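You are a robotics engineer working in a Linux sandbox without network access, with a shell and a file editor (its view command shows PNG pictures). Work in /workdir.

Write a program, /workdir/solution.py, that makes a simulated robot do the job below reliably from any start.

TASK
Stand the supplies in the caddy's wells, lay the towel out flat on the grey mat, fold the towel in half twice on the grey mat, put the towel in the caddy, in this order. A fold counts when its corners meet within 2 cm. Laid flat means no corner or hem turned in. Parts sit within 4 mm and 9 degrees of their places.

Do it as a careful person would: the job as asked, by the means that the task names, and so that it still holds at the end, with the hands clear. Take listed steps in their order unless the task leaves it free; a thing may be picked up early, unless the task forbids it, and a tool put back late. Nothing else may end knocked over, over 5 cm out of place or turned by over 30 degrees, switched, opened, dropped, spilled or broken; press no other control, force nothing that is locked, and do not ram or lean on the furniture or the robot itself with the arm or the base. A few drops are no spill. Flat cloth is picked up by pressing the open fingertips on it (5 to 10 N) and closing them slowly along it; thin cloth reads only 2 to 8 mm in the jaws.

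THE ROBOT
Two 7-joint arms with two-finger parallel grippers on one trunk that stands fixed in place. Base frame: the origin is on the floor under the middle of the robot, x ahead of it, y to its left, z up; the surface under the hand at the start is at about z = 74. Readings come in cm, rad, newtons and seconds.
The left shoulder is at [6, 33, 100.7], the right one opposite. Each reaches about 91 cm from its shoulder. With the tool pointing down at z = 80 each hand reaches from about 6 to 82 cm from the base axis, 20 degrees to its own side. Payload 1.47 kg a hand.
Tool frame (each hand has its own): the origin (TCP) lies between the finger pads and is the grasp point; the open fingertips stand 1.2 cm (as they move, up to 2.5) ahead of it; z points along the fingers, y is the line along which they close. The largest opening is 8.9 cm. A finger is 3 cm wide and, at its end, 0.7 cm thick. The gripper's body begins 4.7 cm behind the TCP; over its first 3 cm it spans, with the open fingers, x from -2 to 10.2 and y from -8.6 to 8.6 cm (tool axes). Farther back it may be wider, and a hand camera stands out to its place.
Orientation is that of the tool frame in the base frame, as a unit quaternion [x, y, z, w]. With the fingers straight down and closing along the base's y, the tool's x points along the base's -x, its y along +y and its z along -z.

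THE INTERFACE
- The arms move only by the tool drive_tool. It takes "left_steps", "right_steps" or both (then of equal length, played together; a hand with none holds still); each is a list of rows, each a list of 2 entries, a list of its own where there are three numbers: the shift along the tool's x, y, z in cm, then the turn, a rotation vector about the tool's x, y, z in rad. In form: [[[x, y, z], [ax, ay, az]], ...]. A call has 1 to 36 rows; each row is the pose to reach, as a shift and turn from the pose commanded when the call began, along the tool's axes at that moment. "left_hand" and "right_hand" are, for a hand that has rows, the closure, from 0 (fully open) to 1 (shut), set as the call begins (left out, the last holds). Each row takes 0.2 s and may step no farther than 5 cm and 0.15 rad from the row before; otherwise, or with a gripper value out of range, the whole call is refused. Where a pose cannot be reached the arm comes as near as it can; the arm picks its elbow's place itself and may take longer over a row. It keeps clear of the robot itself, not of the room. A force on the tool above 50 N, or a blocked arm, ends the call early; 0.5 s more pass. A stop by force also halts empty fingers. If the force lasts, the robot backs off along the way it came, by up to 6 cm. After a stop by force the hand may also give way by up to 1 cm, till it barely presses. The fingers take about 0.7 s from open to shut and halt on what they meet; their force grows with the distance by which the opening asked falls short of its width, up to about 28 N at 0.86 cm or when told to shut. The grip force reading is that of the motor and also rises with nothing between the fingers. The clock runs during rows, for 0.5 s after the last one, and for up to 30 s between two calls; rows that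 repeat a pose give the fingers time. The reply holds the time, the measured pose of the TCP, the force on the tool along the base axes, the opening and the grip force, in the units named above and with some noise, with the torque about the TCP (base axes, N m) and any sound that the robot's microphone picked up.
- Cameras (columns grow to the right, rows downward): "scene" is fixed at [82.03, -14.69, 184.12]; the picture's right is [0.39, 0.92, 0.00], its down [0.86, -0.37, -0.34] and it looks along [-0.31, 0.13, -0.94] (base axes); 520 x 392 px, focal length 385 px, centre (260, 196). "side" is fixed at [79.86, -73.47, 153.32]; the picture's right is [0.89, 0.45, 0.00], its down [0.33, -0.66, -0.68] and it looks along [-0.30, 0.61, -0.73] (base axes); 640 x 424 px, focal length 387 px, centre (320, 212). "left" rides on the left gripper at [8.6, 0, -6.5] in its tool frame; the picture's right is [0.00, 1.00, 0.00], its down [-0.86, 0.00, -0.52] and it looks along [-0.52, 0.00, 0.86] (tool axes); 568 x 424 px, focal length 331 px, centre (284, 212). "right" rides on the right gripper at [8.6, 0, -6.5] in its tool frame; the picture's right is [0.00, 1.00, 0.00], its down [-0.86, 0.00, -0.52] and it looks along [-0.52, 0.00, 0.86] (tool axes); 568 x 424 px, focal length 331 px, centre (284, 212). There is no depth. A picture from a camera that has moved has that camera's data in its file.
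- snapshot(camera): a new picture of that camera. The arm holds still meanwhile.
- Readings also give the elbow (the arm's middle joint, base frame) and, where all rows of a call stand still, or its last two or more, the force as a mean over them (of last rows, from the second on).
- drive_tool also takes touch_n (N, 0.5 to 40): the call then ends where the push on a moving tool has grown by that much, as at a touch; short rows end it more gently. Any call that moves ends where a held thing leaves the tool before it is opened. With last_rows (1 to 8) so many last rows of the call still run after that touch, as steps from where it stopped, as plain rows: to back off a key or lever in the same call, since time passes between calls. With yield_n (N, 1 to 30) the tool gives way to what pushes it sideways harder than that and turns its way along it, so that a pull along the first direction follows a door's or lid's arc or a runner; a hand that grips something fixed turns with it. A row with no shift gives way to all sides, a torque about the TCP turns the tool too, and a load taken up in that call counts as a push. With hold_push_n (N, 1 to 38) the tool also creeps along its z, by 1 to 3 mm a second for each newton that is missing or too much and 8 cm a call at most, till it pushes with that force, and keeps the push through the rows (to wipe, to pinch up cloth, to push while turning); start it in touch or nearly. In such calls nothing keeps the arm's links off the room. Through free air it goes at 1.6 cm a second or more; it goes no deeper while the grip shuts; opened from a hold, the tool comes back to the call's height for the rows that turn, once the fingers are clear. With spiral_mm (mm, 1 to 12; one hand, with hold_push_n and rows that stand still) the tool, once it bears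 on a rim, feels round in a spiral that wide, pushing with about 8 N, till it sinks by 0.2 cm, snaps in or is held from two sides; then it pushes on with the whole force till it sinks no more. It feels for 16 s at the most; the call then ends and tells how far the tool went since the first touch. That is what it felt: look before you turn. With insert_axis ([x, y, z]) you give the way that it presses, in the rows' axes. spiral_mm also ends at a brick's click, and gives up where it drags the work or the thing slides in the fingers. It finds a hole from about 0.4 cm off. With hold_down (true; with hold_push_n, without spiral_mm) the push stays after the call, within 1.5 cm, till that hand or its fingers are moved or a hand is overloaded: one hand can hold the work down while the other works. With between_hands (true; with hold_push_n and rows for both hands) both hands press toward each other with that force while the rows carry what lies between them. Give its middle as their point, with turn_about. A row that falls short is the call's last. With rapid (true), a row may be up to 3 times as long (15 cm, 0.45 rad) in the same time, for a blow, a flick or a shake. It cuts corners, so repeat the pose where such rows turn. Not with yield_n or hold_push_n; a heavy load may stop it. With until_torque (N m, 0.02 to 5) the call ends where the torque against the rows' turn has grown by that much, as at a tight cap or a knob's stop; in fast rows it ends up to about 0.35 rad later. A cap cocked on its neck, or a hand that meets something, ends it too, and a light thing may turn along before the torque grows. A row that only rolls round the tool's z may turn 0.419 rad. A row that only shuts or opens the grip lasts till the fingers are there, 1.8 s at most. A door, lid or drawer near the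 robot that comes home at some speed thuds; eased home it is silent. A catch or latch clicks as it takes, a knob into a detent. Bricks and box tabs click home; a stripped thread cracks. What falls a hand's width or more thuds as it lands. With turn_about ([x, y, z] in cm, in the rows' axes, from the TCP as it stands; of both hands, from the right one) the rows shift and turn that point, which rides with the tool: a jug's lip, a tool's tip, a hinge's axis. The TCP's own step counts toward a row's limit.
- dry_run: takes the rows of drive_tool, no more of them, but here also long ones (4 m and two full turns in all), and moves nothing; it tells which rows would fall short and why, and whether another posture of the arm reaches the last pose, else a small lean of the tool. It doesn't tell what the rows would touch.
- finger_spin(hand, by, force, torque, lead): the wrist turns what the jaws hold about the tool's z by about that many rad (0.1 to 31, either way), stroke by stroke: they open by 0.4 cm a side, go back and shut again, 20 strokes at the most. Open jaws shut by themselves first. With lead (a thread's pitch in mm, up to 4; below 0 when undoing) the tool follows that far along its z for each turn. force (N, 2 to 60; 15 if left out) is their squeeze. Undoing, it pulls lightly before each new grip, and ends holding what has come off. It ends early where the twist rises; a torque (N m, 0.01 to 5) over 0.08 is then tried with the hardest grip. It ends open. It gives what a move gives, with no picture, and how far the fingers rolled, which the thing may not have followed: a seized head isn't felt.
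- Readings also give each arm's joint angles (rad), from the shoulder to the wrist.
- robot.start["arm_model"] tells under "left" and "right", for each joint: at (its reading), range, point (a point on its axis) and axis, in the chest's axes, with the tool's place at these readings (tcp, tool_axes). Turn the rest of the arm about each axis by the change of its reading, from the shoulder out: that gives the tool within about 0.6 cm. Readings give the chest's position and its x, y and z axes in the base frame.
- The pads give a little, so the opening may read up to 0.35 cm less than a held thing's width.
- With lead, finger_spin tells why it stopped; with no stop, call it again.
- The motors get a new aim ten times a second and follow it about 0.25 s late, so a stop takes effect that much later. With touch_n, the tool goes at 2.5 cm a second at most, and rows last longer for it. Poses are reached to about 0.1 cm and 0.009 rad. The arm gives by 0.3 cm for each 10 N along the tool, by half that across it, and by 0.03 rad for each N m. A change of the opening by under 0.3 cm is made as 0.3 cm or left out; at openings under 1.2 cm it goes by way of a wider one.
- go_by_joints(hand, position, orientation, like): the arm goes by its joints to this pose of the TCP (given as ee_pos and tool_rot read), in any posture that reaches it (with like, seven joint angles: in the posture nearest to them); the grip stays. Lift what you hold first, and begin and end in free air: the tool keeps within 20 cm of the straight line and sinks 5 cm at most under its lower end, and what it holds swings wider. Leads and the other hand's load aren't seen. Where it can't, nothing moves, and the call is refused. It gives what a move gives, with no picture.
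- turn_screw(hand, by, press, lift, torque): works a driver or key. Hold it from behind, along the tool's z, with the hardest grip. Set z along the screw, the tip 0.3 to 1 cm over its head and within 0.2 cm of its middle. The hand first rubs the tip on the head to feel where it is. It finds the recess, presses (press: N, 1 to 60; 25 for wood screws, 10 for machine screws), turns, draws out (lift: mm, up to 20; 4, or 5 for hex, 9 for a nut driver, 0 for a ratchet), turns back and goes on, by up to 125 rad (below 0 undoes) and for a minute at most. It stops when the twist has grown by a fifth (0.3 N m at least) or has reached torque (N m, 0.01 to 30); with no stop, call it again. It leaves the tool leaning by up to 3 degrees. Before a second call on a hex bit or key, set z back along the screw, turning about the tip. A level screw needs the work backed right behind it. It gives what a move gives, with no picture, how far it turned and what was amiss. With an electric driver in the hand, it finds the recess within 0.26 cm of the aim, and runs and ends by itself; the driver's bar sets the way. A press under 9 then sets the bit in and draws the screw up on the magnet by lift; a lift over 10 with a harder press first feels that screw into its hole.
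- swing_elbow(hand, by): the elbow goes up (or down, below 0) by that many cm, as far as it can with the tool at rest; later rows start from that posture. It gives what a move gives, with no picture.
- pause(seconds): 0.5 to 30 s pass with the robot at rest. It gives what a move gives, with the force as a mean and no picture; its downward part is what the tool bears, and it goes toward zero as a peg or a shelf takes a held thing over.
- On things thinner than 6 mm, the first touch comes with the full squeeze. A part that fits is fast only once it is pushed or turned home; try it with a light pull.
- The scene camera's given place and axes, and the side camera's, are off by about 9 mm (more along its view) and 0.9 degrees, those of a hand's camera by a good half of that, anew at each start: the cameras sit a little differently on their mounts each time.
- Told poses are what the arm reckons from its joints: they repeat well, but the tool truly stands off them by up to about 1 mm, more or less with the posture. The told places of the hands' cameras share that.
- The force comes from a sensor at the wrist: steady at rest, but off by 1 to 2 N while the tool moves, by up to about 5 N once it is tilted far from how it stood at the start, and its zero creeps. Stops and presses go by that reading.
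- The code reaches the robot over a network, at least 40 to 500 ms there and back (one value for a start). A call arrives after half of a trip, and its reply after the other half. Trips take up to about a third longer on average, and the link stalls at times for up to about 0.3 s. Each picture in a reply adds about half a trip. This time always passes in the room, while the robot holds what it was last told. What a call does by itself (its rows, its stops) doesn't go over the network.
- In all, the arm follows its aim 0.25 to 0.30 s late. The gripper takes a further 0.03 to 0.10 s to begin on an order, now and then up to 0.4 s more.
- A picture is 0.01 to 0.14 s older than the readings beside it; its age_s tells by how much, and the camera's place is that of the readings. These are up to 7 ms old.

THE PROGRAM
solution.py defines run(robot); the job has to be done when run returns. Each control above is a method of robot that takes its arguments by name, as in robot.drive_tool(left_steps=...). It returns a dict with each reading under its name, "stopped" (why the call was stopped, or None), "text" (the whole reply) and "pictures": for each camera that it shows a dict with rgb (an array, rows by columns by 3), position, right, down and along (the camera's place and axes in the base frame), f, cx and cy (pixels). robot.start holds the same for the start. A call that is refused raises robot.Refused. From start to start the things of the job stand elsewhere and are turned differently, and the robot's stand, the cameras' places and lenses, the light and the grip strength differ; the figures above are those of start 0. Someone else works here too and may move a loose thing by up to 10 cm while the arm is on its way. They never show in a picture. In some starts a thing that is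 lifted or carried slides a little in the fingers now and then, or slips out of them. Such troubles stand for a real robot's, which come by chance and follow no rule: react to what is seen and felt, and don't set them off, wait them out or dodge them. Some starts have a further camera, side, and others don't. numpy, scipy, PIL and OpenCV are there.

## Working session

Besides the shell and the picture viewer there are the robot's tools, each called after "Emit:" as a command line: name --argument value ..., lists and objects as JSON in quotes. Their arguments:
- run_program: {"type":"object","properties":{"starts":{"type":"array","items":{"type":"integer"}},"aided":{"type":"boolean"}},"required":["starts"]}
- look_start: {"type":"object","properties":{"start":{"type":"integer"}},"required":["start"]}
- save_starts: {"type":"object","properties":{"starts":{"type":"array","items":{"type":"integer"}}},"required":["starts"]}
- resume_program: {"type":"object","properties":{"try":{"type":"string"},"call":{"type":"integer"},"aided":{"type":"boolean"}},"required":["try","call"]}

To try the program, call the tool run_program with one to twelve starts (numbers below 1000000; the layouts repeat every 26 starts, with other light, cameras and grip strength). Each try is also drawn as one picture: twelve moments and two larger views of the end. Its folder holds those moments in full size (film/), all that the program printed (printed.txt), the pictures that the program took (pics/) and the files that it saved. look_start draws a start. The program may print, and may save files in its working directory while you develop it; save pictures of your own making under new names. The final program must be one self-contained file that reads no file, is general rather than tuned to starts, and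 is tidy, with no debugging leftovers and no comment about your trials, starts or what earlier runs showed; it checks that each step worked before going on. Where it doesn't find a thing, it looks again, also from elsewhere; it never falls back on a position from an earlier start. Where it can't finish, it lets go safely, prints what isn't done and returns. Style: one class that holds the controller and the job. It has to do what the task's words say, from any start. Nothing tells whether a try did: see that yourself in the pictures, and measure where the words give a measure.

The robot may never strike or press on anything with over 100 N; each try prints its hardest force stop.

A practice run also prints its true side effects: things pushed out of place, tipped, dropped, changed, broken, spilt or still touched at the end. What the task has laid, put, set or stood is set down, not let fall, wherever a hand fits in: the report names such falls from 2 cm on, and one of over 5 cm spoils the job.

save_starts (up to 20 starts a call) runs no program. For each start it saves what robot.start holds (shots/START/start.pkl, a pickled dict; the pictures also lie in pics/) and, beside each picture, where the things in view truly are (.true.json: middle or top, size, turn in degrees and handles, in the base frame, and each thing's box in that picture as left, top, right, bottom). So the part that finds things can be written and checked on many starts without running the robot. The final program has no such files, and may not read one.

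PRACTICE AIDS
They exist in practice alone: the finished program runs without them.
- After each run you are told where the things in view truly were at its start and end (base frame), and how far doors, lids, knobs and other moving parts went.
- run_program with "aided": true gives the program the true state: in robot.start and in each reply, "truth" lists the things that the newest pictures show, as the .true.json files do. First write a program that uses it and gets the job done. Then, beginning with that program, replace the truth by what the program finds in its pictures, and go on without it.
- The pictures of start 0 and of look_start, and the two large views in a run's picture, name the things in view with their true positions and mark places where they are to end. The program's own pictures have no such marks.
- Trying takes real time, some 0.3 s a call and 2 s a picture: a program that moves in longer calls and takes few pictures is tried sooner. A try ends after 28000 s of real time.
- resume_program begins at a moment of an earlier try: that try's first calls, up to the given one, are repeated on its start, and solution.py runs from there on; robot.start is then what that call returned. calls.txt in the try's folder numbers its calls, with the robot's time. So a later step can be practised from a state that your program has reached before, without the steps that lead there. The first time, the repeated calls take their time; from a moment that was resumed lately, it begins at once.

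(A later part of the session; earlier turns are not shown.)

```bash
cd /workdir && cat mk.sh && wc -l src/* && cat src/a_head.py src/b_move.py
```

```text
cat src/*.py > solution.py; [ -n "$1" ] && cat dev/hooks.py dev/tell.py dev/$1.py >> solution.py; python3 -m py_compile solution.py && wc -l solution.py
  154 src/a_head.py
  160 src/b_move.py
  148 src/c_see.py
  335 src/d_supplies.py
  369 src/e_spread.py
  195 src/f_fold.py
 1361 total
"""Stands the supplies in the caddy's wells, then spreads, folds and stows the towel.

Lengths are in cm, and heights count from the table top. A hand's pose is the vector
[x, y, z, yaw, lean x, lean y] of its shut fingertips; a thing's pose is the place of its
middle and its rotation matrix.
"""
from types import SimpleNamespace as Record

import cv2
import numpy as np
from scipy.spatial.transform import Rotation

TABLE = np.array([0, 0, 74.0])
TIP = 2.45          # the shut fingertips stand this far ahead of the TCP
WIDE = 8.9          # largest opening
HANDS = ("left", "right")
STEPS = ("standing the supplies in the wells", "laying the towel flat on the mat",
         "folding the towel twice", "putting the towel in the caddy")
SHOULDER = {"left": np.array([6, 33, 26.7]), "right": np.array([6, -33, 26.7])}
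DOWN = np.diag([-1.0, 1.0, -1.0])
UP = np.array([0, 0, 1.0, 0, 0, 0])
SPAN = 63.0         # the wrist stays this near to the shoulder
PLY = 0.23          # what one layer of the towel reads in the jaws
CARRY = 10.2        # a carried thing clears the tallest supply


def norm(v):
    return np.linalg.norm(v, axis=-1)


def unit(v):
    return v / norm(v)[..., None]


def heading(a):
    return np.stack([np.cos(a), np.sin(a)], -1)


def angle(v):
    return np.arctan2(v[1], v[0])


def across(v):
    return np.array([-v[1], v[0]])


def wrap(a, period=2 * np.pi):
    return (a + period / 2) % period - period / 2


def ramp(x, low, high):
    return np.clip((x - low) / (high - low), 0, 1)


def turn(vector):
    return Rotation.from_rotvec(vector).as_matrix()


def spin(yaw):
    return turn(np.multiply.outer(yaw, [0, 0, 1.0]))


def attitude(yaw, lean=(0, 0)):
    """The tool's axes for a yaw and a lean, which points where the fingers point."""
    return turn([lean[1], -lean[0], 0]) @ spin(yaw) @ DOWN


def spot(xy, z, yaw, lean=(0, 0)):
    return np.r_[xy[:2], z, yaw, lean]


def box(xs, ys, zs):
    return np.array([[x, y, z] for x in xs for y in ys for z in zs], float)


def barrel(*rings):
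    around = heading(np.arange(20) * np.pi / 10)
    return np.array([[*(r * u), z] for r, z in rings for u in around])


def shape(middle, parts, **more):
    """A thing as convex parts (colour, weight, points), about a middle at that height.

    A part with a negative weight lacks the colour; such marks tell the top from the foot.
    """
    parts = [(colour, weight, points - [0, 0, middle]) for colour, weight, points in parts]
    hull = np.vstack([points for _, _, points in parts])
    return Record(parts=parts, hull=hull, middle=middle, radius=norm(hull).max(), **more)


# Hue from and to (degrees), and the saturations between which a pixel begins to count.
COLOURS = {
    "red": (-30, 15, 0.2, 0.4), "orange": (17, 41, 0.27, 0.47), "yellow": (39, 66, 0.2, 0.36),
    "green": (115, 160, 0.16, 0.28), "teal": (168, 197, 0.3, 0.45), "blue": (205, 260, 0.24, 0.4),
}

# In the order of placing: the flat ones need room beside their wells, the oiler is tallest.
# well: its place along the caddy; sides: equal ways to stand in it; grip: the fingertips' height.
SUPPLIES = {
    "spares case": shape(2.3, [
        ("red", 1, box((-2.42, 2.42), (-1.08, 1.08), (0, 4.55))),
        *[("light", -0.3, box((-0.35, 0.35), (y,), (3.1, 4.0))) for y in (-1.1, 1.1)],
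        *[("light", 0.1, box((-2, 2), (y,), (1.7, 2.7))) for y in (-1.1, 1.1)],
    ], size=(5.0, 2.2, 4.6), well=0, sides=2, grip=2.2),
    "cell tester": shape(3.2, [
        ("slate", 1, box((-1.93, 1.93), (-0.63, 0.63), (0, 6.3))),
        *[("slate", -0.1, box((-1.45, 1.45), (y,), (4.25, 5.6))) for y in (-0.65, 0.65)],
    ], size=(4.0, 1.3, 6.4), well=10, sides=2, grip=3.0),
    "receiver battery": shape(2.8, [
        ("blue", 1, box((-1.44, 1.44), (-1.44, 1.44), (0.1, 5.55))),
        *[("blue", -0.1, barrel((0.45, 5.6)) + [x, x, 0]) for x in (-0.7, 0.7)],
    ], size=(3.0, 3.0, 5.6), well=-10, sides=4, grip=2.7),
    "grease pot": shape(2.35, [
        ("green", 1, barrel((1.9, 3.85), (1.9, 4.65))),
        ("green", -0.4, barrel((1.85, 0), (1.85, 3.8))),
    ], size=(3.9, 3.9, 4.7), well=5, sides=12, grip=2.6),
    "shaft oiler": shape(2.8, [
        ("yellow", 0.5, barrel((1.29, 4.5), (1.29, 5.0), (0.7, 5.6))),
        ("yellow", 0.3, barrel((1.25, 0), (1.25, 1.5))),
        ("red", 0.5, barrel((0.64, 5.8), (0.64, 6.7), (0.19, 8.15))),
    ], size=(2.6, 2.6, 8.2), well=-5, sides=12, grip=2.7),
}
CADDY = shape(0, [("orange", 0.7, box((-12.5, 12.5), (-13.75, 6.85), (0, 3))),
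                  ("orange", 0.7, box((-12.5, 12.5), (6.85, 13.75), (0, 0.4)))])
CADDY_FLOOR = 0.4
RIM = 1.8                       # the wells' depth
WELLS_Y, BIN_Y = 10.5, -3.4     # the row of wells and the middle of the bin, across the caddy
MAT = shape(0, [("grey", 1, box((-24.5, 24.5), (-22, 22), (0,)))])
FINGERS = shape(0, [("dark", 0.7, np.array(
    [[1.55, 4.75, -1.12], [-1.45, 4.75, -1.12], [-1.45, 5.17, -1.12], [-1.45, 5.17, 0.4],
     [1.55, 4.45, -0.93], [1.55, 4.45, 0.9], [-1.45, 4.45, -0.93]]) * [1, side, 1]) for side in (-1, 1)])

# The ways in which a fit may vary a pose: rows of a shift and a turn.
ON_TABLE = np.eye(6)[[0, 1, 5]]
ANY_WAY = np.eye(6)
RESTS = turn(np.pi / 2 * np.array([[0, 0, 0], [1, 0, 0], [0, 1, 0], [2, 0, 0]]))
COMPASS = heading(np.arange(40) * np.pi / 20 + 0.01).T


class Job:
    def __init__(self, robot):
        self.robot = robot
        self.now = dict(robot.start)
        self.random = np.random.default_rng(0)
        self.mounts = {}
        self.caddy = self.mat = None
        self.main = self.other = self.side = self.bed = self.line = None
        self.foreign = np.zeros((0, 2))
        self.places = {}
        self.bites = {}
        self.rounds = 30
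        self.parked = set()
        self.done = 0

    # ---------------------------------------------------------------- moving

    def tcp(self, hand):
        return self.now[hand + "_ee_pos"] - TABLE

    def axes(self, hand):
        return Rotation.from_quat(self.now[hand + "_tool_rot"]).as_matrix()

    def opening(self, hand):
        return self.now[hand + "_opening"]

    def is_shut(self, hand):
        return hand not in self.parked and self.now[hand + "_grip_force"] > 5

    @staticmethod
    def bearing(hand, xy):
        return angle(xy[:2] - SHOULDER[hand][:2])

    @staticmethod
    def nearer(xy):
        return "left" if xy[1] > 0 else "right"

    def easy(self, hand, xy, yaw, period=2 * np.pi):
        """The equivalent yaw that twists the wrist least."""
        middle = self.bearing(hand, xy) + np.pi
        return middle + wrap(yaw - middle, period)

    def pose(self, hand):
        axes = self.axes(hand)
        lean = heading(angle(axes[:, 2])) * np.arccos(np.clip(-axes[2, 2], -1, 1))
        yaw = angle((axes.T @ attitude(0, lean))[:, 0])
        twist = self.now[hand + "_joint angles"][6] * (1 if hand == "left" else -1)
        near = self.bearing(hand, self.tcp(hand)) + np.pi + twist
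        return np.r_[self.tcp(hand) + TIP * axes[:, 2], near + wrap(yaw - near), lean]

    @staticmethod
    def span(hand, tip, leans):
        """How far the wrist is from the shoulder at these leans, with a margin for leaning."""
        size = np.maximum(norm(leans), 1e-6)[..., None]
        along = np.concatenate([leans * np.sin(size) / size, -np.cos(size)], -1)
        flange = tip - (24.7 + TIP) * along - SHOULDER[hand]
        axial = (flange * along).sum(-1)
        return np.hypot(axial, norm(flange - axial[..., None] * along) - 7.6) + 2 * size[..., 0]

    def reach(self, hand, pose, toward=None):
        """The pose, leaning as much further as the arm needs to get there."""
        toward = heading(self.bearing(hand, pose)) if toward is None else toward
        leans = pose[4:] + np.outer(np.linspace(0, 1.5, 151), toward)
        return np.r_[pose[:4], leans[np.argmin(np.maximum(self.span(hand, pose[:3], leans), SPAN))]]

    def drive(self, steps, opening=None, **options):
        for hand, rows in steps.items():
            options[hand + "_steps"] = rows
            if opening is not None:
                options[hand + "_hand"] = float(np.clip(1 - opening / WIDE, 0, 1))
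        self.now.update(self.robot.drive_tool(**options))
        return not self.now["stopped"]

    def move(self, ways, step=4.5, settle=0, **options):
        """Leads hands through their poses together; tells whether they all got there."""
        start, rows = np.array([self.pose(hand) for hand in ways]), []
        for goal in map(np.array, zip(*ways.values())):
            shares = np.linspace(0, 1, int(norm(goal - start).max() / 2) + 5)[1:]
            line = np.array([start] + [[self.reach(*pair) for pair in zip(ways, start + (goal - start) * share)]
                                       for share in shares])
            change = np.diff(line, axis=0)
            swing = norm(change[..., 3:]) + 0.4 * abs(change[..., 3]) * norm(line[1:, :, 4:]).clip(0, 1)
            effort = np.r_[0, np.cumsum(np.maximum(norm(change[..., :3]) / step, swing / 0.135).max(1) + 1e-6)]
            times = np.linspace(0, effort[-1], int(np.ceil(effort[-1])) + 1)[1:]
            columns = [np.interp(times, effort, column) for column in line.reshape(len(line), -1).T]
            rows += list(np.stack(columns, 1).reshape(len(times), -1, 6))
            start = line[-1]
        rows += rows[-1:] * settle
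        for first in range(0, len(rows), 36):
            part, steps = np.array(rows[first:first + 36]), {}
            for hand, poses in zip(ways, part.swapaxes(0, 1)):
                tcp, back = self.tcp(hand), self.axes(hand).T
                turns = [attitude(pose[3], pose[4:]) for pose in poses]
                steps[hand] = [[(back @ (pose[:3] - TIP * axes[:, 2] - tcp)).tolist(),
                                Rotation.from_matrix(back @ axes).as_rotvec().tolist()]
                               for pose, axes in zip(poses, turns)]
            finished = self.drive(steps, **options)
            miss = np.array([self.pose(hand) for hand in ways]) - part[-1]
            if not finished or norm(miss[:, :3]).max() > 1.5 or abs(wrap(miss[:, 3:])).max() > 0.15:
                return False
        return True

    def go(self, hand, *poses, **options):
        return self.move({hand: poses}, **options)

    def hold(self, hands, rows, opening=None, **options):
        return self.drive({hand: [[[0, 0, 0], [0, 0, 0]]] * rows for hand in hands}, opening, **options)

    def rise(self, hand, height, **options):
        pose = self.pose(hand)
        return pose[2] > height - 0.5 or self.go(hand, pose + UP * (height - pose[2]), **options)

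    def go_by_joints(self, hand, pose):
        """Takes the hand through free air to a pose, with the arm in its natural posture."""
        side, bearing = (1 if hand == "left" else -1), self.bearing(hand, pose)
        axes = attitude(pose[3], pose[4:])
        like = [-side * bearing, -0.3, 0, 2.0, 0, 1.2, side * (pose[3] - bearing - np.pi)]
        try:
            self.now.update(self.robot.go_by_joints(
                hand=hand, position=(pose[:3] - TIP * axes[:, 2] + TABLE).tolist(),
                orientation=Rotation.from_matrix(axes).as_quat().tolist(), like=[float(q) for q in like]))
        except self.robot.Refused:
            return False
        return norm(self.pose(hand)[:3] - pose[:3]) < 1.5

    def park(self, hand):
        """Takes a hand out of the way; the right one keeps off the wall at the table's end."""
        if hand not in self.parked:
            y = -38 if self.caddy is None else np.clip(self.caddy.place[1] - 83, -57, -38)
            xy = np.array([25, 57 if hand == "left" else y])
            pose = spot(xy, 36, self.bearing(hand, xy) + np.pi)
            if not self.rise(hand, 30):
                self.go(hand, self.pose(hand) + [6, 0, 6, 0, 0, 0])
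                self.rise(hand, 30)
            if not self.go_by_joints(hand, pose):
                self.go(hand, pose)
            self.parked.add(hand)

    def use(self, hand):
        """Gives the table to this hand alone."""
        self.park("left" if hand == "right" else "right")

    def travel(self, hand, pose, height=12.0, **options):
        """Goes up, over and down to a pose."""
        self.parked.discard(hand)
        here = self.pose(hand)
        over = pose + UP * max(height - pose[2], 0)
        way = [here + UP * (over[2] - here[2])] if here[2] < over[2] else []
        if self.go(hand, *way, over, pose, settle=2, **options):
            return True
        if self.now["stopped"]:
            return False
        self.rise(hand, 22)
        return (self.go_by_joints(hand, self.reach(hand, pose + UP * max(22 - pose[2], 0)))
                and self.go(hand, pose, settle=2, **options))

    def hover(self, hand, pose, opening):
        """Brings an empty hand to a pose over cloth, with room in its joints for what follows."""
        if hand in self.parked or abs(self.now[hand + "_joint angles"][2]) > 1.8:
            self.rise(hand, 20)
            self.go_by_joints(hand, self.reach(hand, pose + UP * 16))
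        return self.travel(hand, pose, 9, opening=opening)

    def look(self, hand, xy, distance, twist=0.0, lean=0.0):
        """A picture of a place on the table from that far, the hand being open and empty."""
        bearing = self.bearing(hand, xy)
        for size in np.arange(lean, 1.3, 0.05):
            axes = attitude(bearing + np.pi + twist, heading(bearing) * size)
            tip = np.r_[xy[:2], 0] - axes @ (distance * np.array([-0.41, 0, 0.91]) + [8.6, 0, -6.5 - TIP])
            tip[2] = max(tip[2], 0.5 * distance)
            if self.span(hand, tip, heading(bearing) * size) < SPAN:
                break
        self.travel(hand, np.r_[tip, bearing + np.pi + twist, heading(bearing) * size], opening=WIDE)
        return self.picture(hand)
```

```bash
cd /workdir && cat src/c_see.py
```

```text
    # ---------------------------------------------------------------- seeing

    def develop(self, shot, position, axes):
        """A picture, balanced on its bright neutral pixels, with its camera's pose."""
        rgb = cv2.GaussianBlur(shot["rgb"].astype(np.float32) / 255, (0, 0), 0.8)
        some = rgb[::4, ::4].reshape(-1, 3)
        some = some[np.ptp(some, axis=1) <= np.maximum(0.25 * some.max(1), 0.02)]
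        white = np.median(some[some.sum(1) >= np.percentile(some.sum(1), 60)], 0)
        lens = np.array([[shot["f"], 0, shot["cx"]], [0, shot["f"], shot["cy"]], [0, 0, 1]])
        return Record(rgb=rgb / white, position=position, lens=lens @ axes.T, likeness={},
                      hidden=np.zeros(rgb.shape[:2], bool))

    def picture(self, camera):
        shot = self.robot.snapshot(camera=camera)["pictures"][camera]
        if camera not in HANDS:
            axes = np.column_stack([shot["right"], shot["down"], shot["along"]])
            return self.develop(shot, shot["position"] - TABLE, axes)
        return self.hand_picture(camera, shot, self.tcp(camera), self.axes(camera), self.opening(camera))

    def hand_picture(self, hand, shot, tcp, axes, opening):
        offset, camera = self.mounts[hand]
        pic = self.develop(shot, tcp + axes @ offset, axes @ camera)
        tips = box((-1.5, 1.5), (-0.48 * opening, 0.48 * opening), (TIP - 1.25 * (opening / WIDE) ** 2,))
        tips = self.pixels(pic, tcp + tips @ axes.T - pic.position)
        top, left, right = int(tips[2:, 1].min()), int(tips[0, 0]), int(tips[1, 0])
        pic.hidden[top:, :left] = pic.hidden[top:, right:] = True
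        return pic

    @staticmethod
    def pixels(pic, rays):
        uvw = rays @ pic.lens.T
        return (uvw[..., :2] / np.maximum(uvw[..., 2:], 1e-3)).astype(np.float32)

    @staticmethod
    def ground(pic, uv, z):
        """Where the rays of these pixels meet the height z."""
        rays = np.c_[uv, np.ones(len(uv))] @ np.linalg.inv(pic.lens).T
        return (pic.position + rays * ((pic.position[2] - z) / np.maximum(-rays[:, 2], 1e-3))[:, None])[:, :2]

    @staticmethod
    def likeness(pic, colour):
        """How much each pixel has that colour, from 0 to 1; not a number behind the fingers."""
        if colour not in pic.likeness:
            hue, saturation, value = cv2.split(cv2.cvtColor(pic.rgb.astype(np.float32), cv2.COLOR_RGB2HSV))
            shade = np.log(pic.rgb.sum(2) + 0.05)
            if colour == "dark":
                like = ramp(value, 0.72, 0.25) * ramp(saturation * value, 0.2, 0.12)
            elif colour == "slate":
                coolness = (pic.rgb[..., 2] - pic.rgb[..., 0]) / (value + 0.05)
                like = ramp(value, 0.75, 0.4) * ramp(saturation * value, 0.2, 0.12) * ramp(coolness, -0.2, 0)
            elif colour == "light":
                like = shade
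            elif colour == "crease":
                like = np.hypot(cv2.Sobel(shade, -1, 1, 0), cv2.Sobel(shade, -1, 0, 1))
                like /= np.percentile(np.append(like[Job.likeness(pic, "blue") > 0.5], 1), 50) + 1e-6
            elif colour == "grey":
                like = ramp(pic.rgb[..., 0], 1.05, 0.6) * ramp(saturation, 0.3, 0.2)
            else:
                first, last, pale, full = COLOURS[colour]
                off = abs(wrap(hue - (first + last) / 2, 360)) - (last - first) / 2
                like = ramp(off, 3, -3) * ramp(saturation, pale, full)
            pic.likeness[colour] = np.where(pic.hidden, np.nan, like).astype(np.float32)
        return pic.likeness[colour]

    def match(self, thing, pics, places, turns, margin, strict=False):
        """Scores poses by the step in colour across the outlines that they would have.

        Strictly scored, the corner of some larger thing of that colour counts for nothing.
        """
        steps = (np.arange(3 + int(thing.radius)) + 0.5)[:, None] / (3 + int(thing.radius))
        score, views = 0, 0
        for pic in pics:
            for colour, weight, points in thing.parts:
                rays = places[:, None] + points @ turns.swapaxes(1, 2) - pic.position
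                depth = np.maximum(-rays[..., 2:], 0.1)
                plan = rays[..., :2] / depth
                ring = np.take_along_axis(plan, (plan @ COMPASS).argmax(1)[..., None], 1)
                sides = np.roll(ring, -1, 1) - ring
                length = norm(sides)
                pose, k = np.nonzero(length)
                out = sides[pose, k, ::-1] * [1, -1] / length[pose, k, None]
                out *= np.maximum(margin / depth.mean(1), 0.004)[pose]
                on = ring[pose, k, None] + sides[pose, k, None] * steps
                inner, outer = (self.sample(pic, colour, on + s * out[:, None]) for s in (-1, 1))
                share = length[pose, k] / length.sum(1)[pose]
                step = inner - outer * (2 if strict and weight > 0.2 and thing.radius < 10 else 1)
                score += weight * np.bincount(pose, share * np.nan_to_num(step).mean(1), len(places))
                views += np.bincount(pose, share * np.isfinite(step).mean(1), len(places)) / len(thing.parts)
        return score / (np.maximum(views, (1 + len(pics)) / 2) if strict else len(pics))

    def sample(self, pic, colour, plan):
        uv = self.pixels(pic, np.insert(plan, 2, -1, -1))
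        flat = np.resize(uv, (uv.size // 2000 + 1, 1000, 2))
        values = cv2.remap(self.likeness(pic, colour), flat, None, cv2.INTER_LINEAR, borderValue=np.nan)
        return values.ravel()[:uv.size // 2].reshape(uv.shape[:-1])

    def fit(self, thing, pics, places, turns, spread, free=ON_TABLE, anchor=0.0):
        """The best pose near the given ones, by random trials that narrow step by step.

        An anchor keeps the first pose in whatever respect the pictures tell nothing.
        """
        places, turns = np.reshape(places, (-1, 3)), np.reshape(turns, (-1, 3, 3))
        first, facing = places[0], turns[0, :, 0]
        best = np.argsort(-self.match(thing, pics, places, turns, spread, True))[:64]
        places, turns = places[best], turns[best]
        for size in np.geomspace(spread, 0.015, 6 * len(free)):
            count = len(places)
            change = self.random.normal(0, size, (count, max(16, 80 * len(free) // count), len(free))) @ free
            change[:, 0] = 0
            tries = change.shape[1]
            change = change.reshape(-1, 6)
            places = places.repeat(tries, 0) + change[:, :3]
            turns = turn(change[:, 3:] / thing.radius) @ turns.repeat(tries, 0)
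            strayed = abs(places - first).sum(1) + 0.5 * thing.radius * norm(turns[..., 0] - facing)
            score = (self.match(thing, pics, places, turns, max(size, 0.12)) - anchor * strayed).reshape(count, tries)
            best = (np.arange(count) * tries + score.argmax(1))[np.argsort(-score.max(1))[:(count + 1) // 2]]
            places, turns = places[best], turns[best]
        score = self.match(thing, pics, places[:1], turns[:1], 0.35, True)[0]
        return Record(place=places[0], turn=turns[0], score=score)

    def locate(self, thing, pics, near, radius, rest=np.eye(3), floor=lambda xy: 0):
        """Fits a thing, resting that way, to the patches of its colour within a circle."""
        colour, _, points = thing.parts[0]
        heights = (points - (thing.hull @ rest[2]).min() * rest[2]) @ rest[2]
        found = [near[:2]]
        for pic in pics:
            uv = np.argwhere(self.likeness(pic, colour) > 0.4)[:, ::-1]
            xy = self.ground(pic, uv, self.random.uniform(heights.min(), heights.max(), len(uv)))
            found.append(xy[norm(xy - near[:2]) < radius])
        xy = self.random.choice(np.vstack(found), 3000)
        turns = spin(self.random.uniform(0, 2 * np.pi, len(xy))) @ rest
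        xy = xy - (turns @ points.mean(0))[:, :2]
        places = np.c_[xy, np.zeros(len(xy)) + floor(xy) - (thing.hull @ rest[2]).min()]
        return self.fit(thing, pics, places, turns, 0.2 * thing.radius)

    def set_mount(self, hand, shots):
        """Corrects the place of a hand's camera by where its open fingertips show."""
        shot, axes = self.robot.start["pictures"][hand], self.robot.start[hand + "_tool_rot"]
        axes = Rotation.from_quat(axes).as_matrix().T
        offset = axes @ (shot["position"] - np.array(self.robot.start[hand + "_ee_pos"]))
        camera = axes @ np.column_stack([shot["right"], shot["down"], shot["along"]])
        pics = [self.develop(shot, DOWN @ offset, DOWN @ camera) for shot in shots]
        free = np.vstack([np.eye(6)[:3], np.r_[0, 0, 0, 0.2 * unit(DOWN @ offset)]])
        found = self.fit(FINGERS, pics, self.random.normal(0, 0.5, (500, 3)), [np.eye(3)] * 500, 0.4, free)
        back = DOWN @ found.turn.T
        self.mounts[hand] = back @ (DOWN @ offset - found.place), back @ DOWN @ camera
        return found.score
```

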